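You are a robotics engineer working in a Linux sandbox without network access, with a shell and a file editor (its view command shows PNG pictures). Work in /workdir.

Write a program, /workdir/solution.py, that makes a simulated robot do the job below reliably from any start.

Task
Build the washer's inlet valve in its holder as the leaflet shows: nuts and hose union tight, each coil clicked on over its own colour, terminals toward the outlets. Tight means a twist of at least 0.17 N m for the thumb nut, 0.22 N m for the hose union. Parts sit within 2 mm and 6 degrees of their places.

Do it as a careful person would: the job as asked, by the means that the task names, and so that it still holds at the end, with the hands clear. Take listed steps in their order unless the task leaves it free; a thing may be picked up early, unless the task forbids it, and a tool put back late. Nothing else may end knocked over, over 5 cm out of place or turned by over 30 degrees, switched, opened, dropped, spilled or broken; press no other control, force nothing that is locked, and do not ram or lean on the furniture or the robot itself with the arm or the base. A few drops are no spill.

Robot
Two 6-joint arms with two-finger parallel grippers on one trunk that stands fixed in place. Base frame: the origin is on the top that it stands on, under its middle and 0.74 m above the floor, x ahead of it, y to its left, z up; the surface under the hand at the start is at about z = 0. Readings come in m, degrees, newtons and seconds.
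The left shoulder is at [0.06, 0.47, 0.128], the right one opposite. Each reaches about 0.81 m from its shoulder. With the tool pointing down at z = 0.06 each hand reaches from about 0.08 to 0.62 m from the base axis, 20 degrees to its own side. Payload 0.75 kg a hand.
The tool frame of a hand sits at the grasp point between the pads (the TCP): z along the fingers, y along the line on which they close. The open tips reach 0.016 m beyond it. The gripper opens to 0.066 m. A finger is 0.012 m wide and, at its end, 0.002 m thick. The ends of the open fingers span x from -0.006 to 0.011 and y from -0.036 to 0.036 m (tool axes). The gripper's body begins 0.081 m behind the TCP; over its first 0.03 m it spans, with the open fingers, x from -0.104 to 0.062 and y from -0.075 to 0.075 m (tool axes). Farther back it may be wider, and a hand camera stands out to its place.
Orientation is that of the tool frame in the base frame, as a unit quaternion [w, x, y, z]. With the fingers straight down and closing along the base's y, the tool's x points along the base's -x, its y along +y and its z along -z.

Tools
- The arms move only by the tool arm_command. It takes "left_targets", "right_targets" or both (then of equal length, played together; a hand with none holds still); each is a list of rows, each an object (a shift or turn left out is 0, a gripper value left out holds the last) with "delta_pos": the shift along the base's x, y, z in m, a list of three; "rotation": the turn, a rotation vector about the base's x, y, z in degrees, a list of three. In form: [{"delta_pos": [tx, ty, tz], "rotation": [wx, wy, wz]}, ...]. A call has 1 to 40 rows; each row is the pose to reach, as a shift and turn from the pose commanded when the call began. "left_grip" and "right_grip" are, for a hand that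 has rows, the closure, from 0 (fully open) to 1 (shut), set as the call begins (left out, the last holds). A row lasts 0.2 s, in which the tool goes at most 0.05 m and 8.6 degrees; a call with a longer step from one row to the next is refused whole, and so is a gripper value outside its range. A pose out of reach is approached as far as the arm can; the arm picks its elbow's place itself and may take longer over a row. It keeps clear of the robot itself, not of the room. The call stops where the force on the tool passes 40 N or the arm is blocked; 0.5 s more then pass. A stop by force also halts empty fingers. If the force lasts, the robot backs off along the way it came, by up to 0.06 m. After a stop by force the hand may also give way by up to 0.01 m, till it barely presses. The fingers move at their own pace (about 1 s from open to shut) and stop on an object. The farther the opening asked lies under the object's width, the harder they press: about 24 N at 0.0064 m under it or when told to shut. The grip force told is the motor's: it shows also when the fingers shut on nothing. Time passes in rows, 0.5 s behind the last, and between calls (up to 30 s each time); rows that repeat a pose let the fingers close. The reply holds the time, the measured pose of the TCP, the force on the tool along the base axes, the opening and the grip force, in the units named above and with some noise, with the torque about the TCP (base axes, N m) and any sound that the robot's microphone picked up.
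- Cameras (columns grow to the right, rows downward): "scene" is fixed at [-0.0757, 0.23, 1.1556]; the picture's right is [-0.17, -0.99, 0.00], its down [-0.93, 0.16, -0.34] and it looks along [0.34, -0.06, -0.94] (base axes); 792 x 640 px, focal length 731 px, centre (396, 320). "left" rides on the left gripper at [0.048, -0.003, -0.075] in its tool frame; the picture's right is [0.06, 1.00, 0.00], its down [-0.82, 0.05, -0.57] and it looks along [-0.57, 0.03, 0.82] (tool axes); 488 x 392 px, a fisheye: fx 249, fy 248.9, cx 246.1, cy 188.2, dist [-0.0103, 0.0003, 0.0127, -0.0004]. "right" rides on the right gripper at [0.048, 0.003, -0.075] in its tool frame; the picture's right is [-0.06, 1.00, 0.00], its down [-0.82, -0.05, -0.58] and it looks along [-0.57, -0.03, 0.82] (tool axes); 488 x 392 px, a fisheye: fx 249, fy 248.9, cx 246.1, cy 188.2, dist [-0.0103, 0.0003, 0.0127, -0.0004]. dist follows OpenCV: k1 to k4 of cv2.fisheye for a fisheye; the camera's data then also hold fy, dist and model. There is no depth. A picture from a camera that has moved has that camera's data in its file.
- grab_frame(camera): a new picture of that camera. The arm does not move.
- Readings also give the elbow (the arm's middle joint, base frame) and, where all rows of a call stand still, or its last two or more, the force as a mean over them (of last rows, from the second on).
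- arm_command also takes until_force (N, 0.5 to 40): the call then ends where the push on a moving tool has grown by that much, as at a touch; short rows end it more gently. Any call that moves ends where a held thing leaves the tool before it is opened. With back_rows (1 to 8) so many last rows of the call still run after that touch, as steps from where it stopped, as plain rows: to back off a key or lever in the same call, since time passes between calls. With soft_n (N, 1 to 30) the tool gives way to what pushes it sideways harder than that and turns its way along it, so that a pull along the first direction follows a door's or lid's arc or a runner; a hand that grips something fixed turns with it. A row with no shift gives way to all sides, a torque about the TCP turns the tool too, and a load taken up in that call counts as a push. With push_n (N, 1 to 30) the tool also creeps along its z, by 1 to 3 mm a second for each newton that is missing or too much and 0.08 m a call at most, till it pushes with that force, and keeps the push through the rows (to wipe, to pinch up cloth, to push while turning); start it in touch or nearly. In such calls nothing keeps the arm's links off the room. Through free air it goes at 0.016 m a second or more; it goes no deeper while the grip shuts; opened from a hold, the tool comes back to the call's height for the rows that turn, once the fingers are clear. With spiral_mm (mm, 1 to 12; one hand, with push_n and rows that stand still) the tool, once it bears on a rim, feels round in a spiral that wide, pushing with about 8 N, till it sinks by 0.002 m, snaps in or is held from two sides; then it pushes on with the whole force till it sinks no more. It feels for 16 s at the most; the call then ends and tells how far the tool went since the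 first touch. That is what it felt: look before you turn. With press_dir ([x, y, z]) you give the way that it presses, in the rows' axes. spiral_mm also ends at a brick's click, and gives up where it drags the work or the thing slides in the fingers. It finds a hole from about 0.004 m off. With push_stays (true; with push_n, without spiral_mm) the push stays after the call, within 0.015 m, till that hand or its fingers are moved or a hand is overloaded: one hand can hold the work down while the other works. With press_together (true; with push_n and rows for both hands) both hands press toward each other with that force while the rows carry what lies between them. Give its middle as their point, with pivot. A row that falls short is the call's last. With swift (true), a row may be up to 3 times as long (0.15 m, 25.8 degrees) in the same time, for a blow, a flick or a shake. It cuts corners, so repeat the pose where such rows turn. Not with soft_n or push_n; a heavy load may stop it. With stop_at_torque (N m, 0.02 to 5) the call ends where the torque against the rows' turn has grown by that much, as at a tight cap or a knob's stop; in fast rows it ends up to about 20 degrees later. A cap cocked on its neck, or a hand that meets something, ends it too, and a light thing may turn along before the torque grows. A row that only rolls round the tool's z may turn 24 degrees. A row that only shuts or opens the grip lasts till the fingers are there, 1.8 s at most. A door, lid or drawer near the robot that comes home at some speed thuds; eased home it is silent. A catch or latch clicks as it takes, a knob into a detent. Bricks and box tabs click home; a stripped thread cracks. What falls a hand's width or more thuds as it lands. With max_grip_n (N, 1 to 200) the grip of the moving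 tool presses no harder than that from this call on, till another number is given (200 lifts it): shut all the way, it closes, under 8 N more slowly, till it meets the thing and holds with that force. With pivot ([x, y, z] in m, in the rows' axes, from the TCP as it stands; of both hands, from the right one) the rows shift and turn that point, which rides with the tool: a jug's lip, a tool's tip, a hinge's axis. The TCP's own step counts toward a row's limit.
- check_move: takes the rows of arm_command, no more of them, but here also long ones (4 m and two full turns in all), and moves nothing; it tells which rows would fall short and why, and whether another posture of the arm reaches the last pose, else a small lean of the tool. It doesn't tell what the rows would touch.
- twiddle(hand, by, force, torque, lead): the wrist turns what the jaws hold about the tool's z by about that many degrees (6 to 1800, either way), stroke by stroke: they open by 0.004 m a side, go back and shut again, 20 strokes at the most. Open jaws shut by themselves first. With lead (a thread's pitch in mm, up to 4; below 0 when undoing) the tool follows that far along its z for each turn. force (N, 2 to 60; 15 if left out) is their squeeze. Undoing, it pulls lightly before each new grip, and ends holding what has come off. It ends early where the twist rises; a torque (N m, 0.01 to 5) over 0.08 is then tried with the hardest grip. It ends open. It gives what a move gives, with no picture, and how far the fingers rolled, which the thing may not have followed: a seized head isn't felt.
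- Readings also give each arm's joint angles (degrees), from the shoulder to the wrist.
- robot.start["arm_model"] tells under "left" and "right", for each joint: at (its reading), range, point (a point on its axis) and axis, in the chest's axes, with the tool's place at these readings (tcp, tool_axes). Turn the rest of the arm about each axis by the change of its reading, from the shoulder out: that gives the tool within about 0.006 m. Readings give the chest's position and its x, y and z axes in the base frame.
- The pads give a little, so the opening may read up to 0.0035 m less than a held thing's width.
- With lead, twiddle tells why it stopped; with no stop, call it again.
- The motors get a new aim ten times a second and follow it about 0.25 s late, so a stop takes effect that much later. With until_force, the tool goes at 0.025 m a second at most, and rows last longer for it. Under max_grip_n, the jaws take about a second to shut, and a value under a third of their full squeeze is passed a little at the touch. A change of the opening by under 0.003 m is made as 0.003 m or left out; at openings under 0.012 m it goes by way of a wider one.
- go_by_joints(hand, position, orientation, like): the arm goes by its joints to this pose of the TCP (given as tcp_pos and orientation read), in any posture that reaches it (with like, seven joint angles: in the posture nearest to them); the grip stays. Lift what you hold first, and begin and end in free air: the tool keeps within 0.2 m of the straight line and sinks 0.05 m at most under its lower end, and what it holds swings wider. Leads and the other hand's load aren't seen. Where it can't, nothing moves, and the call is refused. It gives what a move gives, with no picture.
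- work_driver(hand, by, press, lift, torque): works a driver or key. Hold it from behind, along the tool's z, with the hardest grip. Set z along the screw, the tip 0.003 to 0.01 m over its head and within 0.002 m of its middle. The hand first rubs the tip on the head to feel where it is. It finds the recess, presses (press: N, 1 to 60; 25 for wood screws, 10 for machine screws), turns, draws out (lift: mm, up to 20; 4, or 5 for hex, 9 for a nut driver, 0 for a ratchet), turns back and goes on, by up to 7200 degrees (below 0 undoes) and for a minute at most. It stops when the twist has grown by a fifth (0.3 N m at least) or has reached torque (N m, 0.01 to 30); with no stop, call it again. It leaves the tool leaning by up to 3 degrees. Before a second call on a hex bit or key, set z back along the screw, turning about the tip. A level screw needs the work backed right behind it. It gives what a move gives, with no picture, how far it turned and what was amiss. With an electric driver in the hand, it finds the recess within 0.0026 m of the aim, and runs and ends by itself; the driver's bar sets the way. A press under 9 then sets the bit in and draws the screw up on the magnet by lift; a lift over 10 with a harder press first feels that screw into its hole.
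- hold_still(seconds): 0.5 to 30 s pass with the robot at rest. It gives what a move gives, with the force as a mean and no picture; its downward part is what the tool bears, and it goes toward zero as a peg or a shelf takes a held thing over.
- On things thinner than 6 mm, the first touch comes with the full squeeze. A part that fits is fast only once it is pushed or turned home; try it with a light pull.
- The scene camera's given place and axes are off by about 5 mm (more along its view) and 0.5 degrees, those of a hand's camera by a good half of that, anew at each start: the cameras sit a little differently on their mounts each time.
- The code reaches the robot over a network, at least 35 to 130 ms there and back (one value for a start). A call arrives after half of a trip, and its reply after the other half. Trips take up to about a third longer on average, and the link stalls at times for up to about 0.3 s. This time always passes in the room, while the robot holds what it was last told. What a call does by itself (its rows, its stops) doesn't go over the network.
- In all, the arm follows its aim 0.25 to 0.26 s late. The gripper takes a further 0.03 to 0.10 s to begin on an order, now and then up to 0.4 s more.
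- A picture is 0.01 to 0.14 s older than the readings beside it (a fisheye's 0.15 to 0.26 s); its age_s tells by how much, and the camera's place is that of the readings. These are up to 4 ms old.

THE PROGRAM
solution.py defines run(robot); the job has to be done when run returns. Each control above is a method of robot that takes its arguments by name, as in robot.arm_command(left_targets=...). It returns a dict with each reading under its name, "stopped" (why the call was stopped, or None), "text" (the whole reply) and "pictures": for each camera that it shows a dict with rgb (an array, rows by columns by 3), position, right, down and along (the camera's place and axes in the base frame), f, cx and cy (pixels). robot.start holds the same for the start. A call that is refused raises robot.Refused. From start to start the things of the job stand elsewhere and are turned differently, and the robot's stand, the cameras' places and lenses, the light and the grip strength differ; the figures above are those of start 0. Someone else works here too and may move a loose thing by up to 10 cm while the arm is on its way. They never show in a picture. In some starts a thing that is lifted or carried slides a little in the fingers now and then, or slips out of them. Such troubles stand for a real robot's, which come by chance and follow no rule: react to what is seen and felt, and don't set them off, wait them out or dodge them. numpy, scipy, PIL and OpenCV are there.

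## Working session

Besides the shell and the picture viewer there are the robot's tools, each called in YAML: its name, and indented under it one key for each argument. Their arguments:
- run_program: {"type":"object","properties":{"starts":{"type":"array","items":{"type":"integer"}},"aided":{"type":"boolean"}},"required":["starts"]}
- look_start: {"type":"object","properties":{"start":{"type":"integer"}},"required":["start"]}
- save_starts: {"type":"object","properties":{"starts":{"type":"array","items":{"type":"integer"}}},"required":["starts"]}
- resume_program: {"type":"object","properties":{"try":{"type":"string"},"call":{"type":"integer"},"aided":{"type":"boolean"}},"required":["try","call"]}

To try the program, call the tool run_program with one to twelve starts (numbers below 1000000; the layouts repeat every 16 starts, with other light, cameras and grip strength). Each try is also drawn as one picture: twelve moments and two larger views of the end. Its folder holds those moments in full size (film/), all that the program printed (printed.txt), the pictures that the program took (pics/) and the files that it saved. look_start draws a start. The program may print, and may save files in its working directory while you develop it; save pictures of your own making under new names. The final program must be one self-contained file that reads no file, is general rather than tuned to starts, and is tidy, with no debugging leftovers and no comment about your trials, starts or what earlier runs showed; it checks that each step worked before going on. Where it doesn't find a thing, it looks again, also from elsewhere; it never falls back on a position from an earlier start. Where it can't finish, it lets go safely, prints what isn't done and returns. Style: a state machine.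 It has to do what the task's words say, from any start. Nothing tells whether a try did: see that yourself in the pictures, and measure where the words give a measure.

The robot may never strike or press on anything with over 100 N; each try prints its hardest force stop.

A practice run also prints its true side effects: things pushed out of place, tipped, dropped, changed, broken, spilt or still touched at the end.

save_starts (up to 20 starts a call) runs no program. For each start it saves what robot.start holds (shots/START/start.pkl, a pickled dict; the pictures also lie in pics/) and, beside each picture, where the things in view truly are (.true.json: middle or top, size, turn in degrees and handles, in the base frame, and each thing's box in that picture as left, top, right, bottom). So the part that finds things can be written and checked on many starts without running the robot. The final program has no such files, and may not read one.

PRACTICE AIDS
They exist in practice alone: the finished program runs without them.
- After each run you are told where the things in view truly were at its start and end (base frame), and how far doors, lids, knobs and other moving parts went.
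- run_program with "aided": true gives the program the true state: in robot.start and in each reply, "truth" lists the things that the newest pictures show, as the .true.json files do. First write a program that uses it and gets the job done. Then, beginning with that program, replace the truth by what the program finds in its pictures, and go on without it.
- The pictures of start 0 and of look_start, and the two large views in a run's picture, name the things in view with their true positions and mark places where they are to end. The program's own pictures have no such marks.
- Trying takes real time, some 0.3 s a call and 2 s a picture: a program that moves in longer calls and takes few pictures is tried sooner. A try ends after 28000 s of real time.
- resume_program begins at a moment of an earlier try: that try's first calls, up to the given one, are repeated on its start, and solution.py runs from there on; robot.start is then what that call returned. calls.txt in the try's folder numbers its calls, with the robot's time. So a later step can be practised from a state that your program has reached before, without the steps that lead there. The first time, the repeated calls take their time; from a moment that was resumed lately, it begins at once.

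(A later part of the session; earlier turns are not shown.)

```bash
cd /workdir; cat src/d_arm.py src/e_calib.py
```

```text
# ---------------------------------------------------------------- arms

class Trouble(Exception):
    """A step did not work out."""


POINTING_DOWN = np.diag([-1.0, 1.0, -1.0])


def hand_axes(yaw, pitch=0.0):
    """Fingers down with the camera looking along the heading yaw; pitch swings the tips that way."""
    return turn(yaw * EZ) @ turn(-pitch * EY) @ POINTING_DOWN


def heading_and_lean(axes):
    swing = np.cross(-EZ, axes[:, 2])
    lean = swing / np.sinc(np.arccos(np.clip(-axes[2, 2], -1, 1)) / np.pi)
    return Pose(R=turn(-lean) @ axes @ POINTING_DOWN).yaw, lean


def hand_points(opening):
    """Points all over the gripper, in the tool's frame."""
    points = []
    for back in (0, 2, 4, 7, 10, 14, 19, 25, 32, 40, 50, 62, 78):
        xs = np.linspace(-0.6 - 0.36 * back, 30 if back > 55 else 7.9 + 0.18 * back, 3 + back // 10)
        ys = opening / 2 / MM + np.linspace(0, min(2 + 0.5 * back, 32), 2 + back // 12)
        points += [(x, side * y, 16.5 - back) for x in xs for y in ys for side in (-1, 1)]
    points += [(x, y, z) for x in np.linspace(-104, 62, 10) for y in np.linspace(-75, 75, 9) for z in (-81, -111)]
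    points += [(x, y, -66) for x in (35, 50, 65) for y in (-18, 0, 18)]
    return np.array(points) * MM


HAND = hand_points(0.03)
MAST = unit(np.array([-0.3, 0, 1]))     # the way in which the robot's own mast rises from the origin


def mast_gap(tool):
    return np.linalg.norm(np.cross(tool(HAND), MAST), axis=1).min() - 0.04


class Chain:
    """The kinematics of an arm's six moving joints."""

    def __init__(self, model, chest):
        self.used = [i for i, (low, high) in enumerate(model["range"]) if high > low]
        self.start = np.radians(model["at"])[self.used]
        self.limits = np.radians(model["range"])[self.used]
        self.points = chest(np.array(model["point"])[self.used])
        self.axes = unit(np.array(model["axis"], float)[self.used]) @ chest.R.T
        self.tool = chest @ Pose(model["tcp"], squared_up(np.array(model["tool_axes"]).T))
        self.screw = np.sign(self.axes[5] @ self.tool.R[:, 2])      # the way in which the last joint drives a screw in
        self.points[5], self.axes[5] = self.tool.p, self.screw * self.tool.R[:, 2]

    def corrected(self, offsets, shift, lean):
        """The same arm with its joints reading low by offsets, and its foot shifted and leaning."""
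        shoulder = Pose(self.points[1])
        foot = shoulder.moved(shift, lean) @ shoulder.inverse
        other = copy.copy(self)
        other.start, other.points = self.start - offsets, foot(self.points)
        other.axes, other.tool = self.axes @ foot.R.T, foot @ self.tool
        return other

    def links(self, joints):
        moved, points, axes = Pose(), [], []
        for point, axis, angle in zip(self.points, self.axes, joints - self.start):
            points.append(moved(point))
            axes.append(moved.R @ axis)
            rotation = turn(axis * angle)
            moved = moved @ Pose(point - rotation @ point, rotation)
        return moved @ self.tool, np.array(points), np.array(axes)

    def pose(self, joints):
        return self.links(joints)[0]

    def jacobian(self, joints, held=Pose()):
        tool, points, axes = self.links(joints)
        pose = tool @ held
        return pose, np.vstack([np.cross(axes, pose.p - points).T, axes.T])

    def solve(self, goal, joints):
        """The joint angles near these that give a pose, or None."""
        for _ in range(25):
            pose, jacobian = self.jacobian(joints)
            way = pose.way_to(goal)
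            if np.abs(way).max() < 1e-6:
                return joints
            step = np.linalg.solve(jacobian.T @ jacobian + 1e-7 * np.eye(6), jacobian.T @ way)
            joints = joints + step * min(1, 0.3 / np.abs(step).max())
        return None


class Arm:
    """One arm. Poses are true ones: the joints' offsets and friction are allowed for here."""

    BAND = np.array([0.22, 0.62, 0.36, 0.28, 0.33, 0.28]) * DEG     # lead at which friction lets a joint go
    SAG = np.array([[0, 1.85, 1.2, 2, 2, 0], [0, 1, 0, 0, 0, 0]]) * DEG     # per metre of the hand's and elbow's lever
    LEVERS = np.array([0.65, 0.65, 0.5, 0.2, 0.2, 0])       # the farthest that the TCP gets from each axis
    WIDEST = 0.066
    GIRTH = 0.088       # how near the hand may come to the axis of its own shoulder
    ELBOW = np.array([20, 165]) * DEG
    WRIST_BEND = 10 * DEG       # the least: a straight wrist cannot follow every turn

    def __init__(self, robot, side):
        start = robot.start
        self.robot, self.side = robot, side
        chest = Pose(start["chest position"], np.array(start["chest axes"]).T)
        self.chain = self.told = Chain(start["arm_model"][side], chest)
        self.shoulder = self.told.points[1]
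        self.wrist = self.told.tool.inverse(self.told.points[4]) * EZ       # in the tool's frame
        straight = np.r_[self.told.start[:2], self.ELBOW[0], self.told.start[3:]]
        self.stretch = np.linalg.norm(self.told.pose(straight)(self.wrist) - self.shoulder)
        self.clicked = False
        self.read(start)
        self.mount = self.told_mount = self.pose.inverse @ camera_pose(start["pictures"][side])
        self.resync()
        self.commanded.R = POINTING_DOWN

    def read(self, reply):
        """Takes the joint angles that agree best with all of the readings."""
        joints = np.radians(reply[self.side + "_joint angles"])[self.chain.used]
        w, x, y, z = reply[self.side + "_orientation"]
        told = Pose(reply[self.side + "_tcp_pos"], Rotation.from_quat([x, y, z, w]).as_matrix())
        pose, jacobian = self.told.jacobian(joints)
        weights = np.repeat([1 / (0.06 * MM), 1 / (0.06 * DEG)], 3)
        system = np.vstack([jacobian * weights[:, None], np.eye(6) / (0.035 * DEG)])
        self.joints = joints + np.linalg.lstsq(system, np.r_[pose.way_to(told) * weights, np.zeros(6)], rcond=None)[0]
        self.opening, self.squeeze, self.force = (reply[self.side + name] for name in ("_opening", "_grasp_force", "_wrist_force"))
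        self.clicked |= bool(re.search("heard:.*(snap|click)", reply["text"]))
        self.reply = reply

    def resync(self):
        """Takes the commanded pose to be the one that holds the arm where it is."""
        self.extra = np.zeros(6)            # what the joints need hereabouts besides their sag
        self.note_aim(self.resting(self.joints))

    def note_aim(self, aim):
        self.aim, self.commanded = aim, self.told.pose(aim)

    def resting(self, joints):
        """The aim at which the arm rests at these readings, with no load on its friction."""
        tool, points, axes = self.told.links(joints)
        hand, elbow = ((np.cross(weight - points, EZ) * axes).sum(1) for weight in (tool(-0.1 * EZ), points[2]))
        return joints + hand * self.SAG[0] + elbow * self.SAG[1] + np.clip(self.extra, -1.6 * DEG, 1.6 * DEG)

    @property
    def pose(self):
        return self.chain.pose(self.joints)

    def azimuth(self, point):
        return np.arctan2(point[1] - self.shoulder[1], point[0] - self.shoulder[0])

    def radius(self, point):
        return np.hypot(*(point[:2] - self.shoulder[:2]))

    def view(self):
        """A picture of the hand's camera, taken once the arm has come to rest."""
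        self.wait()
        return View(self.robot.grab_frame(camera=self.side)["pictures"][self.side], self)

    def side_view(self):
        """A picture with the hand rolled by about a quarter turn."""
        angle = self.chain.screw * self.aim[5]
        aims = self.rolled(angle - np.copysign(80 * DEG, angle), 20 * DEG)
        self.send(aims[:max(self.clear_rows(aims), 0)])
        return self.view()

    def grip(self, opening):
        """Brings the fingers to an opening, or onto what lies between them."""
        self.send([self.aim] * 2, opening)

    def relax(self, opening=None):
        """Stops pushing, and only then opens."""
        self.send(list(np.linspace(self.aim, self.resting(self.joints), 4)[1:]))
        if opening:
            self.grip(opening)

    def wait(self, seconds=0.5):
        self.read(self.robot.hold_still(seconds=seconds))

    def rows(self, aims):
        ways = [self.commanded.way_to(self.told.pose(aim)) for aim in aims]
        return [{"delta_pos": way[:3].tolist(), "rotation": np.degrees(way[3:]).tolist()} for way in ways]

    def send(self, aims, opening=None, **options):
        """Plays these joint aims as rows; tells whether they ran to their end."""
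        for first in range(0, len(aims), 40):
            batch = aims[first:first + 40]
            options[self.side + "_targets"] = self.rows(batch)
            if opening is not None:
                options[self.side + "_grip"] = float(np.clip(1 - opening / self.WIDEST, 0, 1))
            self.read(self.robot.arm_command(**options))
            self.note_aim(batch[-1])
            if self.reply["stopped"] or "out of reach" in self.reply["text"]:
                self.resync()
                if "left the tool" in str(self.reply["stopped"]):
                    raise Trouble("it slipped out of the fingers")
                return False
        return True

    def polar(self, pose):
        heading, lean = heading_and_lean(pose.R)
        azimuth = self.azimuth(pose.p)
        return np.r_[self.radius(pose.p), azimuth, pose.p[2], wrapped(heading - azimuth), turn(-azimuth * EZ) @ lean]

    def unpolar(self, values):
        radius, azimuth, z, heading = values[:4]
        swing = turn(azimuth * EZ)
        place = np.r_[(self.shoulder + radius * swing[:, 0])[:2], z]
        return Pose(place, swing @ turn(values[4:]) @ hand_axes(heading))

    def plan(self, goals, pace):
        """Joint readings, one a row, on a way through these poses."""
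        path = [self.joints]
        for goal in goals:
            for pose in self.past_mast(self.chain.pose(path[-1]), goal):
                path += self.arc(path[-1], pose, pace) or self.swing(path[-1], pose, pace)
                path += path[-1:] * (pose is not goals[-1])     # a pause keeps the arm from cutting the corner
        return np.array(path[1:])

    def past_mast(self, start, goal, tries=3):
        """The goal, and before it the corners by which the hand keeps off the robot's mast."""
        poses = [self.unpolar(values) for values in np.linspace(self.polar(start), self.polar(goal), 12)]
        gaps = [mast_gap(pose) for pose in poses]
        if not tries or min(gaps) > min(5 * MM, gaps[0], gaps[-1]) - 3 * MM:
            return [goal]
        say("PAST MAST", np.array(gaps))  # DEV
        corner = poses[np.argmin(gaps)]
        middle = corner(-0.1 * EZ)
        while mast_gap(corner) < 20 * MM:
            corner = corner.moved(5 * MM * unit(middle - MAST * middle[2] / MAST[2]))
        return self.past_mast(start, corner, tries - 1) + self.past_mast(corner, goal, tries - 1)

    def arc(self, joints, goal, pace):
        """The way round the shoulder to a pose, or None where the arm cannot follow it."""
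        a, b, path = self.polar(self.chain.pose(joints)), self.polar(goal), []
        length = np.linalg.norm([b[0] - a[0], max(a[0], b[0]) * (b[1] - a[1]), b[2] - a[2]])
        angle = abs(b[1] - a[1] + b[3] - a[3]) + np.linalg.norm(b[4:] - a[4:]) + 0.5 * abs(b[1] - a[1])
        count = int(max(length / pace, angle / (6.5 * DEG))) + 1
        for share in np.arange(1, count + 1) / count:
            before, joints = joints, self.chain.solve(self.unpolar(a + share * (b - a)), joints)
            if joints is None or not self.allows(joints, DEG) or np.abs(joints - before).max() > 20 * DEG:
                return None
            path.append(joints)
        return path

    def swing(self, joints, goal, pace):
        """The way to a pose with each joint turning evenly."""
        end = self.posture(goal, DEG)
        if end is None:
            raise Trouble("a pose is out of the %s arm's reach" % self.side)
        say("SWING", np.degrees(joints).round().tolist(), np.degrees(end).round().tolist())  # DEV
        change = np.abs(end - joints)
        count = int(max(change @ self.LEVERS / pace, change.sum() / (6.5 * DEG))) + 1
        return list(np.linspace(joints, end, count + 1)[1:])

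    def posture(self, pose, margin=6 * DEG):
        """The joint readings at a pose, or None where it is out of reach."""
        joints = self.chain.start
        if np.linalg.norm(pose(self.wrist) - self.shoulder) > self.stretch:
            return None
        a, b = self.polar(self.chain.pose(joints)), self.polar(pose)
        for share in (0.5, 1):
            joints = self.chain.solve(self.unpolar(a + share * (b - a)), joints)
            if joints is None:
                return None
        return joints if self.allows(joints, margin) else None

    def way_up(self, pose, height):
        """Poses from this one up to a height: straight up as far as the arm reaches, then toward an easier posture."""
        if pose.p[2] > height:
            return []
        place, way = self.polar(pose), []
        for z in np.linspace(place[2], height, 7)[1:]:
            below, place = place, np.r_[place[:2], z, place[3:]]
            for step in range(30):
                pose = self.unpolar(place)
                if self.posture(pose, 3 * DEG) is not None:
                    break
                place[0] += 3 * MM * np.sign(0.38 - self.radius(pose(self.wrist)))
                place[3:] *= 1 if 3 * MM * step < z - below[2] else 0.97
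            if place[0] != below[0] and not way:
                way.append(below)
        return [self.unpolar(values) for values in way + [place]]

    def allows(self, joints, margin):
        low, high = self.chain.limits.T.copy()
        (low[2], high[2]), low[4] = self.ELBOW, self.WRIST_BEND
        return bool(((joints > low + margin) & (joints < high - margin)).all())

    def clear_rows(self, aims):
        """Asks the robot how many of these aims the arm can follow without meeting the robot itself."""
        answer = self.robot.check_move(**{self.side + "_targets": self.rows(aims)})
        short = re.search(r"fall short: rows? (\d+)", answer["text"])
        return int(short[1]) - 2 if short else len(aims)

    def move(self, *goals, pace=0.035, opening=None, free=True):
        """Goes through these poses. free tells that nothing is touched, so that the arm can learn from its miss."""
        if not goals:
            return
        path = self.plan(goals, pace)
        before = path[-2] if len(path) > 1 else self.joints
        path = np.vstack([path[:-1], before + np.outer([0.6, 0.88, 1], path[-1] - before)])
        recent = path - np.vstack([np.tile(self.joints, (4, 1)), path])[:len(path)]
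        way = np.clip(recent / (0.15 * DEG), -1, 1)
        self.extra *= np.exp(-np.linalg.norm((path[-1] - self.joints)[:5]) / (25 * DEG))
        aims = [self.resting(joints) + lead for joints, lead in zip(path, way * self.BAND)]
        if not self.send(aims + [aims[-1], self.resting(path[-1])], opening):
            raise Trouble("the %s arm was stopped: %s" % (self.side, self.reply["stopped"] or "out of reach"))
        if free:
            short = (path[-1] - self.joints) * (np.abs(way[-1]) > 0.9)
            self.extra += 0.6 * short
            self.note_aim(self.aim - 0.2 * short)

    def rolled(self, to, pace):
        """Aims that turn the last joint alone to an angle, which counts the way that drives a screw in."""
        goal = np.r_[self.aim[:5], self.chain.screw * to]
        return list(np.linspace(self.aim, goal, int(abs(goal[5] - self.aim[5]) / pace) + 2)[1:])

    def roll_range(self):
        """The angles between which the open hand can roll where it is."""
        self.send(self.rolled(0, 22 * DEG))
        ends = []
        for end in (-160 * DEG, 160 * DEG):
            aims = [self.aim] + self.rolled(end, 10 * DEG)
            ends.append(self.chain.screw * aims[max(self.clear_rows(aims[1:]), 0)][5])
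        return ends

    def twist(self, to, pace, torque):
        """Rolls toward an angle; tells whether it met that torque on the way."""
        if self.send(self.rolled(to, pace), stop_at_torque=torque):
            return False
        if "torque" not in str(self.reply["stopped"]):
            raise Trouble("the %s hand was stopped: %s" % (self.side, self.reply["stopped"]))
        return True

    def nudge(self, change):
        """Shifts some joints by a little, while friction keeps the others where they are."""
        before, way = self.joints, np.sign(change)
        rest = self.resting(before + change)
        self.send([rest + way * self.BAND / 2] * 2 + [rest])
        short = way * (before + change - self.joints)
        stuck = way * (self.joints - before) < 0.025 * DEG
        self.extra += way * np.where(stuck, np.maximum(0.5 * short, 0) + 0.07 * DEG, 0.5 * short)

    def dip(self, depth):
        """Lowers the hand by the shoulder alone, so that the other joints keep their places; it presses but lightly."""
        goal = self.joints - depth / self.chain.jacobian(self.joints)[1][2, 1] * np.eye(6)[1]
        way = np.sign(goal - self.joints)
        for more in (0.1 * DEG, 0.55 * DEG):
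            short = way @ (goal - self.joints)
            if short > 0.2 * DEG:
                peak = self.resting(goal) + way * (self.BAND + more)
                self.send([peak - way * short * share for share in (0.6, 0.3, 0, 0)] + [peak - way * self.BAND])

    def height_over(self, goal, held=Pose()):
        return (self.pose @ held).p[2] - goal.p[2]

    def lower(self, goal, held=Pose()):
        """Feeds the frame held down toward a goal till it is there or bears on something; tells how far above it it is."""
        while self.height_over(goal, held) > -0.5 * MM:
            before = self.height_over(goal, held)
            self.move(goal.raised(max(before - 7 * MM, -2 * MM)) @ held.inverse, pace=0.004, free=False)
            if before - self.height_over(goal, held) < 2 * MM:
                self.dip(3 * MM)
                if before - self.height_over(goal, held) < 2 * MM:
                    break
        say("down", goal.way_to(self.pose @ held), self.force)  # DEV
        return self.height_over(goal, held)

    def bear_down(self, depth):
        """Aims the shoulder so far past its friction that the hand presses lightly, and follows down by that depth."""
        change = -depth / self.chain.jacobian(self.joints)[1][2, 1]
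        shoulder = self.resting(self.joints)[1] + change + np.sign(change) * self.BAND[1]
        self.send([np.r_[self.aim[0], shoulder, self.aim[2:]]])

    def push(self, force):
        """Presses the tool down where it is, harder and harder, till something clicks or it bears that force."""
        pose = self.pose
        for lead in np.arange(4 * MM, 2 * MM * force, 3 * MM):
            joints = self.chain.solve(pose.raised(-lead), self.joints)
            if self.clicked or self.force[2] > force or joints is None or not self.send([self.resting(joints)] * 2):
                break
        self.relax()

    def settle(self, goal, held=Pose(), side=0.6 * MM, height=1.0 * MM, yaw=1.0 * DEG, above=0.0):
        """Nudges till the frame held (in the tool's) lies about that near the goal, or else that far above it, on the
        arc along which the shoulder alone will lower it there."""
        scale = np.diag(1 / np.array([side, side, height, 0.9 * DEG, 0.9 * DEG, yaw]))
        for attempt in range(18):
            pose, jacobian = self.chain.jacobian(self.joints, held)
            arc = jacobian[:, 1] / jacobian[2, 1] * (above > 0)
            scale[:2, 2] = -arc[:2] / side
            error = scale @ (pose.way_to(goal) + above * arc)
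            self.tries = attempt  # DEV
            if max(np.hypot(*error[:2]), abs(error[2]), np.hypot(*error[3:5]), abs(error[5])) < 1 + attempt / 20:
                break
            self.nudge(fewest_joints(scale @ jacobian, error))


def fewest_joints(jacobian, error):
    """A small joint change that brings a scaled error well under one, moving as few joints as it can."""
    def best(chosen):
        part = jacobian[:, chosen]
        change = np.zeros(6)
        change[chosen] = np.linalg.solve(part.T @ part + np.eye(len(chosen)) / (2 * DEG) ** 2, part.T @ error)
        return np.linalg.norm(error - jacobian @ change), change

    chosen = list(range(6))
    while len(chosen) > 1:
        fewer = min(([j for j in chosen if j != drop] for drop in chosen), key=lambda rest: best(rest)[0])
        if best(fewer)[0] > 0.75:
            break
        chosen = fewer
    return best(chosen)[1]


# ---------------------------------------------------------------- calibration on the table's texture

CELL = 0.7 * MM
PATCH = 20


def table_colour(views):
    """The table fills most of the views, so its colour is their usual one."""
    return np.median(np.vstack([view.image[::4, ::4][view.clear[::4, ::4] > 0] for view in views]), 0)


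def table_mask(colours, arm):
    """1 for the colours that this arm's camera gives the bare table, in light or shade."""
    red, green, blue = np.moveaxis(np.log((colours + 3) / arm.table_colour), -1, 0)
    tint = np.log(arm.table_colour[2] / arm.table_colour[0])
    bare = (blue - red > -0.55 * tint) & (blue - red < 0.6) & (blue - green < 0.35) & (blue - green > -0.15) & (blue > -0.8)
    return bare.astype(np.float32)


class TableMap:
    """The table's fine texture in a view, as seen from straight above on a grid that all views share."""

    SIZE = 640

    def __init__(self, view):
        middle = view.pose.p + 0.3 * view.pose.p[2] * view.pose.R[:, 2]
        self.corner = np.round(middle[:2] / CELL).astype(int) - self.SIZE // 2
        x, y = np.meshgrid(*(CELL * (self.corner[:, None] + np.arange(self.SIZE))), indexing="ij")
        points = np.stack([x, y, 0 * x], -1)
        pixels = view.pixels(points)
        bare = cv2.erode(table_mask(view.image, view.arm), np.ones((7, 7))) * view.clear
        sharp = ((points - view.pose.p) ** 2).sum(2) < 0.45 * view.pose.p[2]
        valid = ((sample(bare, pixels) > 0.99) & sharp).astype(np.float32)
        shade = sample(np.log(view.image.sum(2) + 1), pixels) * valid
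        fine, coarse = (cv2.GaussianBlur(shade, (0, 0), s) / (cv2.GaussianBlur(valid, (0, 0), s) + 1e-6)
                        for s in (1.2, 5))
        self.texture = (fine - coarse) * valid
        self.cover = cv2.blur(valid, (2 * PATCH + 1,) * 2) > 0.97

    def covers(self, cell, margin):
        i, j = cell - self.corner
        return min(i, j) >= margin and max(i, j) < self.SIZE - margin and self.cover[i, j]

    def patch(self, cell, half):
        i, j = cell - self.corner
        return self.texture[i - half:i + half + 1, j - half:j + half + 1]


def peak_offset(before, at, after):
    return 0.5 * (before - after) / np.minimum(before - 2 * at + after, -1e-9)


def match_table(views, search):
    """Pairs of views, and their pairs of rays, that show the same spot of the table."""
    maps, pairs, rays = [TableMap(view) for view in views], [], []
    low, high = np.min([m.corner for m in maps], 0), np.max([m.corner for m in maps], 0) + TableMap.SIZE
    for cell in np.stack(np.meshgrid(*map(np.arange, low, high, (30, 30))), -1).reshape(-1, 2):
        seen = [k for k, m in enumerate(maps) if m.covers(cell, PATCH + search)]
        if len(seen) < 2:
            continue
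        spot = np.r_[cell * CELL, 0]
        a = min(seen, key=lambda k: np.linalg.norm(views[k].pose.p - spot))
        for b in seen:
            if b == a:
                continue
            score = cv2.matchTemplate(maps[b].patch(cell, PATCH + search), maps[a].patch(cell, PATCH),
                                      cv2.TM_CCOEFF_NORMED)
            i, j = np.unravel_index(score.argmax(), score.shape)
            if score[i, j] > 0.55 and 0 < min(i, j) and max(i, j) < 2 * search:
                shift = [i + peak_offset(*score[i - 1:i + 2, j]), j + peak_offset(*score[i, j - 1:j + 2]), search]
                pairs.append((a, b))
                rays.append((views[a].pose.inverse(spot), views[b].pose.inverse(spot + (np.array(shift) - search) * CELL)))
    return np.array(pairs), unit(np.array(rays).reshape(-1, 2, 3))


def match_equations(poses, pairs, rays, scale):
    """Normal equations for small moves of the cameras that bring matched rays together, and the misses in pixels."""
    places, axes = np.array([pose.p for pose in poses]), np.array([pose.R for pose in poses])

    def misses(moves):
        p = [places[pairs[:, k]] + moves[6 * k:6 * k + 3] for k in (0, 1)]
        R = [(turn(moves[6 * k + 3:6 * k + 6]) @ axes)[pairs[:, k]] for k in (0, 1)]
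        ray = np.einsum("nij,nj->ni", R[0], rays[:, 0])
        spots = p[0] - ray * (p[0][:, 2:] / ray[:, 2:])
        return 250 * (unit(np.einsum("nji,nj->ni", R[1], spots - p[1])) - rays[:, 1])

    miss = misses(np.zeros(12))
    slopes = np.stack([(misses(1e-6 * e) - miss) / 1e-6 for e in np.eye(12)], -1)
    jacobian = np.zeros((len(pairs), 3, len(poses), 6))
    for k in (0, 1):
        jacobian[np.arange(len(pairs)), :, pairs[:, k]] = slopes[..., 6 * k:6 * k + 6]
    jacobian, size = jacobian.reshape(miss.size, -1), np.linalg.norm(miss, axis=1)
    weighted = jacobian.T / np.repeat(0.3 ** 2 * (1 + (size / scale) ** 2), 3)
    return weighted @ jacobian, weighted @ miss.ravel(), size


ARM_ERRORS = np.r_[[2 * DEG] * 6, [2 * MM] * 3, [0.3 * DEG] * 2, [3 * MM] * 3, [0.3 * DEG] * 3]
READING_ERRORS = np.repeat([0.15 * MM, 0.05 * DEG], 3)


def with_errors(arm, errors):
    """The chain and the camera's mount under errors of the joints, of the foot and of the mount."""
    chain = arm.told.corrected(errors[:6], errors[6:9], np.r_[errors[9:11], 0])
    return chain, arm.told_mount.moved(errors[11:14], errors[14:])


def calibrate(arms, views):
    """Corrects the arms' chains and mounts so that all views agree; returns each arm's count of good matches."""
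    for arm in arms:
        arm.table_colour = table_colour([view for view in views if view.arm is arm])
    count = len(ARM_ERRORS)
    owner = np.array([arms.index(view.arm) for view in views])
    spread = np.r_[np.tile(ARM_ERRORS, len(arms)), np.tile(READING_ERRORS, len(views))]
    values = np.zeros(len(spread))
    errors, wobble = values[:count * len(arms)].reshape(-1, count), values[count * len(arms):].reshape(-1, 6)

    def cameras(change):
        settings = [with_errors(arm, own + change) for arm, own in zip(arms, errors)]
        return [settings[k][0].pose(view.joints) @ settings[k][1] for view, k in zip(views, owner)]

    for search, noise in ((48, 1.5), (10, 0.7), (4, 0.4)):
        pairs, rays = match_table(views, search)
        if len(pairs) < 30:
            return [0] * len(arms)
        poses = cameras(0)
        effect = np.zeros((len(views), 6, len(arms), count))
        for column, change in enumerate(1e-6 * np.eye(count)):
            effect[np.arange(len(views)), :, owner, column] = [a.way_to(b) / 1e-6 for a, b in zip(poses, cameras(change))]
        effect = np.hstack([effect.reshape(wobble.size, -1), np.eye(wobble.size)])
        for scale in np.geomspace(search / 2, noise, 10):
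            poses = [pose.moved(way[:3], way[3:]) for pose, way in zip(cameras(0), wobble)]
            normal, pull, size = match_equations(poses, pairs, rays, scale)
            values -= np.linalg.solve(effect.T @ normal @ effect + np.diag(spread ** -2),
                                      effect.T @ pull + values / spread ** 2)
        for arm, own in zip(arms, errors):
            arm.chain, arm.mount = with_errors(arm, own)
        for view in views:
            view.place()
    calibrate.info = errors, wobble, size  # DEV
    return [int(((size < 1) & (owner[pairs] == k).all(1)).sum()) for k in range(len(arms))]
```

```bash
cd /workdir; ls runs | tail -20; ls runs/046_start110 ; ls runs/046_start110/pics | head -5; cat runs/046_start110/printed.txt; cat runs/046_start110/pics/010*.json; head -20 runs/046_start110/calls.txt; cat ck.py ds.py off.py exp/rec.py t36.py
```

```text
044_start78
044_start79
044_start80
044_start81
045_start100
045_start101
045_start102
045_start103
045_start104
045_start105
045_start106
045_start107
045_start108
045_start109
046_start110
046_start111
046_start112
046_start113
046_start114
046_start115
calls.txt
film
film.png
pics
printed.txt
solution.py
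000_left.json
000_left.png
000_right.json
000_right.png
000_scene.json
right thumb nut: it is not home yet
right thumb nut: it is not home yet
seal: it slipped out of the fingers
hose union: it is not in its seat
hose union: the fingers did not get it
hose union: it is not in its seat
hose union: not found
hose union: not found
hose union: not found
hose union: not found
hose union: not found
Not done: hose union, middle coil, left coil, right coil
1 3.8 s arm_command
2 7.9 s arm_command
3 8.9 s hold_still
4 9.1 s grab_frame
5 15.3 s arm_command
6 16.4 s hold_still
7 16.5 s grab_frame
8 21.4 s arm_command
9 22.5 s hold_still
10 22.6 s grab_frame
11 28.8 s arm_command
12 29.9 s hold_still
13 30.0 s grab_frame
14 32.5 s arm_command
15 33.6 s hold_still
16 33.7 s grab_frame
17 36.9 s arm_command
18 38.0 s hold_still
19 38.1 s grab_frame
20 45.4 s arm_command
# load a checkpoint offline: from ck import *; job,name=ck('014_start17',152)
from off import *
exec(open('/workdir/exp/rec.py').read())
from PIL import Image,ImageDraw
class _R: start=None; Refused=Exception
REC=Rec(_R())
def ck(folder,n=None):
    if n is None: n=max(int(f.split('/ck')[1].split('_')[0]) for f in glob.glob(f'/workdir/runs/{folder}*/ck*.pkl'))
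    return restore(folder,n)
def run_views(folder,job):
    start,log=load(folder); A={a.side:a for a in job.arms}; V={}
    for e in log:
        if e['call']=='note': continue
        rep=e['reply']
        if 'left_tcp_pos' in rep:
            for a in A.values(): a.read(rep)
        if e['call']=='grab_frame' and e['args']['camera']!='scene':
            c=e['args']['camera']; V[e['n']]=View(rep['pictures'][c],A[c])
    return V
def over(view,things,size=None,scale=3,centre=None):
    im=Image.fromarray(view.rgb).resize((view.rgb.shape[1]*scale,view.rgb.shape[0]*scale),Image.BICUBIC); d=ImageDraw.Draw(im); U=[]
    for t in things:
        P=t.pose(t.kind.edges(t.pose.inverse(view.pose.p))[0]); px,ok=in_sight(view,P,[o for o in things if o is not t]); U.append((px+.5)*scale-.5)
        for u,v in U[-1][ok]: d.rectangle([u-.5,v-.5,u+.5,v+.5],fill=(255,0,255))
    if size:
        c=(U[0].min(0)+U[0].max(0))/2; im=im.crop((int(c[0]-size/2),int(c[1]-size/2),int(c[0]-size/2)+size,int(c[1]-size/2)+size))
    return im
def sheet(ims,cols,out='/workdir/v/m.png'):
    w=max(i.width for i in ims);h=max(i.height for i in ims); W=Image.new('RGB',(w*cols,h*((len(ims)+cols-1)//cols)))
    for k,i in enumerate(ims): W.paste(i,((k%cols)*w,(k//cols)*h))
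    W.save(out)
def fitdim(make,prm,groups,step=1.5,reaches=(3,2,1.5,1.5,1.5),free=(0,1,5)):
    """groups: [(pose,views,blockers)], poses free in given dofs"""
    names=list(prm); prm=dict(prm); poses=[g[0] for g in groups]; N=len(names)+6*len(groups)
    for reach in reaches:
        H=np.diag(np.r_[[1/2**2]*len(names),np.tile([1e3 if j in free else 1e13 for j in range(6)],len(groups))]); g=np.zeros(N)
        for gi,(_,views,bl) in enumerate(groups):
            P=poses[gi]
            for v in views:
                eye=P.inverse(v.pose.p); sh=make(**prm); pts,ways=joined(p.edges(eye,step*MM) for p in sh); ok=~hidden(sh,eye,pts)
                px,s=in_sight(v,P(pts),bl); ok&=s
                if ok.sum()<6: continue
                al=v.pixels(P(pts+1e-5*ways))-px; nr=unit(al[:,::-1]*(1,-1)+1e-15); off,sure=nearest_edges(v,px[ok],nr[ok],reach)
                J=np.zeros((ok.sum(),N)); f=lambda q:((v.pixels(q)-px)*nr).sum(1)[ok]
                for j,k in enumerate(names):
                    q=joined(p.edges(eye,step*MM) for p in make(**{**prm,k:prm[k]+1e-3}))[0]
                    if len(q)==len(pts): J[:,j]=f(P(q))/1e-3
                for j in range(6):
                    e=np.eye(6)[j]*1e-6; J[:,len(names)+6*gi+j]=f(P.moved(e[:3],e[3:])(pts))/1e-6
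                w=sure/(1+(off/(.3*reach+.2))**2)**2; H+=J.T@(J*w[:,None]); g+=J.T@(w*off)
        x=np.linalg.solve(H,g)
        for j,k in enumerate(names): prm[k]+=x[j]
        poses=[p.moved(y[:3],y[3:]) for p,y in zip(poses,x[len(names):].reshape(-1,6))]
    print({k:round(float(v),2) for k,v in prm.items()},[p.p*1000 for p in poses]); return prm,poses
# builds v/checks.pkl : for each check, the job state and its views
exec(open('/workdir/hh.py').read().split("if __name__")[0])
def dataset(runs,state):
    for run in runs:
        C=cks(run); job0,_=ck(run,[n for n,s in C if s=='choose'][0]); VV=run_views(run,job0); start,log=load(run); E={e['n']:e for e in log if e['call']!='note'}
        for (n,s),(m,_) in zip(C,C[1:]+[(9999,0)]):
            if s==state:
                job,_=ck(run,n); V=[(k,v) for k,v in VV.items() if n<k<=m]
                if V: yield run,n,job,[v for k,v in V],[E[k]['reply'].get('truth',[]) for k,v in V]
def looks(runs):
    """(run,n,job at carry,views of the choose/take state before it)"""
    for run in runs:
        C=cks(run); job0,_=ck(run,[n for n,s in C if s=='choose'][0]); VV=run_views(run,job0)
        for (n,s),(m,t) in zip(C,C[1:]):
            if t=='carry' and s=='choose':
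                job,_=ck(run,m); V=[v for k,v in VV.items() if n<k<=m]
                if V: yield run,m,job,V
# offline helpers: replay logs with the src code
import sys,pickle,glob,time,json
for f in sorted(glob.glob('/workdir/src/[a-y]_*.py')): exec(compile(open(f).read(),f,'exec'))
np.set_printoptions(precision=2,suppress=True,linewidth=200)
class Fake:
    def __init__(s,start): s.start=start
def load(run):
    d=pickle.load(open(glob.glob(f'/workdir/runs/{run}*/log.pkl')[0],'rb')); return d['start'],d['log']
def replay(run):
    """arms and the list of (n, view, following notes)"""
    start,log=load(run); r=Fake(start); arms={s:Arm(r,s) for s in('left','right')}; out=[]
    for e in log:
        if e['call']=='note':
            if out: out[-1].notes.append(e)
            continue
        rep=e['reply']
        if 'left_tcp_pos' in rep:
            for a in arms.values(): a.read(rep)
        if e['call']=='grab_frame' and e['args']['camera']!='scene':
            c=e['args']['camera']; v=View(rep['pictures'][c],arms.get(c)); v.n=e['n']; v.notes=[]; v.pic=rep['pictures'][c]; out.append(v)
    return arms,out,log


# ---- development recorder
import pickle as _pk, traceback as _tb, time as _time, io as _io, glob as _glob, sys as _sys
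RESUME = None   # (run folder, checkpoint number)
STOP = None     # stop when this many steps are built
class Rec:
    def __init__(s, robot):
        s._r = robot; s.start = robot.start; s.Refused = robot.Refused; s.log = []; s.n = 0; s.t = 0
    def __getattr__(s, name):
        f = getattr(s._r, name)
        def g(**k):
            r = f(**k); s.n += 1; s.t = r.get('time_s', s.t)
            s.log.append({'n': s.n, 'call': name, 'args': k, 'reply': r}); return r
        return g
    def note(s, **k): s.log.append({'n': s.n, 'call': 'note', **k})
    def save(s): _pk.dump({'start': s.start, 'log': s.log}, open('log.pkl', 'wb'))
def _fmt(x):
    if isinstance(x, Thing): return '%s %s y%.1f s%.2f' % (x.kind.name, np.round(x.pose.p * 1000, 1), x.pose.yaw / DEG, x.support)
    if isinstance(x, np.ndarray) and x.shape == (6,): return '[%.1f %.1f %.1f | %.1f %.1f %.1f]' % (*(x[:3] * 1000), *np.degrees(x[3:]))
    if isinstance(x, (float, np.floating)): return '%.4g' % x if abs(x) < .1 else '%.2f' % x
    return str(x)
_print = print
def say(*a):
    with open('say.txt', 'a') as f: _print('%d/%.0f' % (REC.n, REC.t), *map(_fmt, a), file=f)
def tell(*a): say('!!', *a); _print('%d' % REC.n, *[str(x)[:300] for x in a], flush=True)
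def extra(arm): return [line[:90] for line in arm.reply["text"].split("\n") if not line.startswith(("left", "right", "chest", "time"))]
class _P(_pk.Pickler):
    def persistent_id(s, o):
        if o is REC: return ('rec',)
        if isinstance(o, type) and globals().get(o.__name__) is o and o.__module__ == Pose.__module__: return ('g', o.__name__)
        if isinstance(o, Kind): return ('g', next(k for k, v in globals().items() if v is o))
        if isinstance(o, Step) and o in STEPS: return ('step', STEPS.index(o))
        if isinstance(o, Grip): return ('grip', next(k for k, v in globals().items() if isinstance(v, Kind) and GRIPS.get(v) is o))
        if isinstance(o, View):
            if not hasattr(o, 'file'):
                o.file = 'view%d_%d.pkl' % (REC.n, id(o)); d = {k: v for k, v in o.__dict__.items() if k not in ('image', 'clear', 'arm')}
                _P(open(o.file, 'wb')).dump((o.arm.side, d))
            return ('view', o.file)
    def reducer_override(s, o):
        if not isinstance(o, type) and type(o).__module__ == Pose.__module__ and hasattr(o, '__dict__') and not callable(type(o).__dict__.get('__get__')) and type(o).__name__ in globals():
            return object.__new__, (type(o),), o.__dict__
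        return NotImplemented
class _U(_pk.Unpickler):
    views = {}
    def persistent_load(s, p):
        if p[0] == 'rec': return REC
        if p[0] == 'g': return globals()[p[1]]
        if p[0] == 'step': return STEPS[p[1]]
        if p[0] == 'grip': return GRIPS[globals()[p[1]]]
        if p[1] not in _U.views:
            side, d = _U(open(_glob.glob('/workdir/runs/*/' + p[1])[0], 'rb')).load(); v = object.__new__(View); v.__dict__.update(d); v.side = side; _U.views[p[1]] = v
        return _U.views[p[1]]
def restore(folder, n):
    job, name = _U(open(_glob.glob('/workdir/runs/%s*/ck%d_*.pkl' % (folder, n))[-1], 'rb')).load()
    for a in job.arms: hasattr(a, 'commanded') or a.note_aim(a.aim)
    job.__dict__.setdefault('leads', []); job.room.__dict__.setdefault('mishaps', [])
    for v in _U.views.values(): v.arm = job.arms[v.side == 'right']
    return job, name
class Stop(BaseException): pass
def checkpoint(job, state):
    if not _glob.glob('ck%d_*.pkl' % REC.n): _P(open('ck%d_%s.pkl' % (REC.n, state.__name__), 'wb')).dump((job, state.__name__))
    if STOP is not None and len(job.built) >= STOP and state.__name__ == 'choose': raise Stop
def run(robot):
    rec = Rec(robot); globals()['REC'] = rec; globals()['print'] = tell
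    np.set_printoptions(precision=2, suppress=True, linewidth=200)
    try:
        if RESUME and robot.start['time_s'] > 1:
            job, name = restore(*RESUME); rec.n = RESUME[1]; job.__dict__.pop('survey', 0); job.begin = getattr(job, name); globals().get('patch', id)(job); job.run()
        else: main(rec)
    except Stop: pass
    except Exception: _print(_tb.format_exc()[-1500:])
    rec.save()
import glob,sys
from PIL import Image,ImageDraw
run,lo,hi=sys.argv[1],int(sys.argv[2]),int(sys.argv[3])
F=sorted((int(f.split('/')[-1].split('_')[0]),f) for f in glob.glob(f'runs/{run}/pics/*.png')); F=[x for x in F if lo<=x[0]<=hi]
W=Image.new('RGB',(6*325,((len(F)+5)//6)*261))
for j,(n,f) in enumerate(F):
    im=Image.open(f).convert('RGB').resize((325,261),Image.LANCZOS); ImageDraw.Draw(im).text((3,3),str(n),fill='yellow'); W.paste(im,(325*(j%6),261*(j//6)))
W.save('v/m.png')cat: 'runs/046_start110/pics/010*.json': No such file or directory
```

```bash
cd /workdir; ls runs/046_start110/pics | sed -n 1,14p; ls runs/046_start110/pics | wc -l; cat runs/046_start110/pics/$(ls runs/046_start110/pics | grep json | sed -n 6p); cat sv.py | head -40; nproc
```

```text
000_left.json
000_left.png
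000_right.json
000_right.png
000_scene.json
000_scene.png
005_left.json
005_left.png
009_left.json
009_left.png
013_left.json
013_left.png
017_left.json
017_left.png
670
{"position": [0.2607, 0.1429, 0.2259], "right": [0.9934, -0.1137, 0.0128], "down": [-0.1132, -0.9596, 0.2577], "along": [-0.017, -0.2573, -0.9662], "f": 249.0, "cx": 246.1, "cy": 188.2, "fy": 248.9, "dist": [-0.0103, 0.0003, 0.0127, -0.0004], "model": "fisheye", "age_s": 0.173}from off import *
import os
from PIL import Image,ImageDraw
STARTS=[17,18,19,20,22,23,24,26,27,28,30,31]
def survey(s):
    arms,V,log=replay(f'012_start{s}'); A=[arms['left'],arms['right']]; f=f'/workdir/v/cal{s}.pkl'
    if os.path.exists(f):
        for a,e in zip(A,pickle.load(open(f,'rb'))): a.chain,a.mount=with_errors(a,e)
        for v in V: v.place()
        for a in A: a.table_colour=table_colour([v for v in V if v.arm is a])
    else:
        n=calibrate(A,V); e,w,size=calibrate.info; pickle.dump(e,open(f,'wb'))
        print(s,n,'%.2f'%np.median(size),*[f'| {np.degrees(y[:6])} {np.degrees(y[9:11])} {y[11:14]*1000}' for y in e])
    return A,V
def truth(s):
    T={}
    for c in('scene','left','right'):
        for t in json.load(open(f'/workdir/shots/{s}/pics/000_{c}.true.json'))['things']: T[tuple(t['centre'])]=t
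    return list(T.values())
def sheet(ims,cols,out='/workdir/v/m.png'):
    w=max(i.width for i in ims);h=max(i.height for i in ims); W=Image.new('RGB',(w*cols,h*((len(ims)+cols-1)//cols)))
    for k,i in enumerate(ims): W.paste(i,((k%cols)*w,(k//cols)*h))
    W.save(out)
2
```

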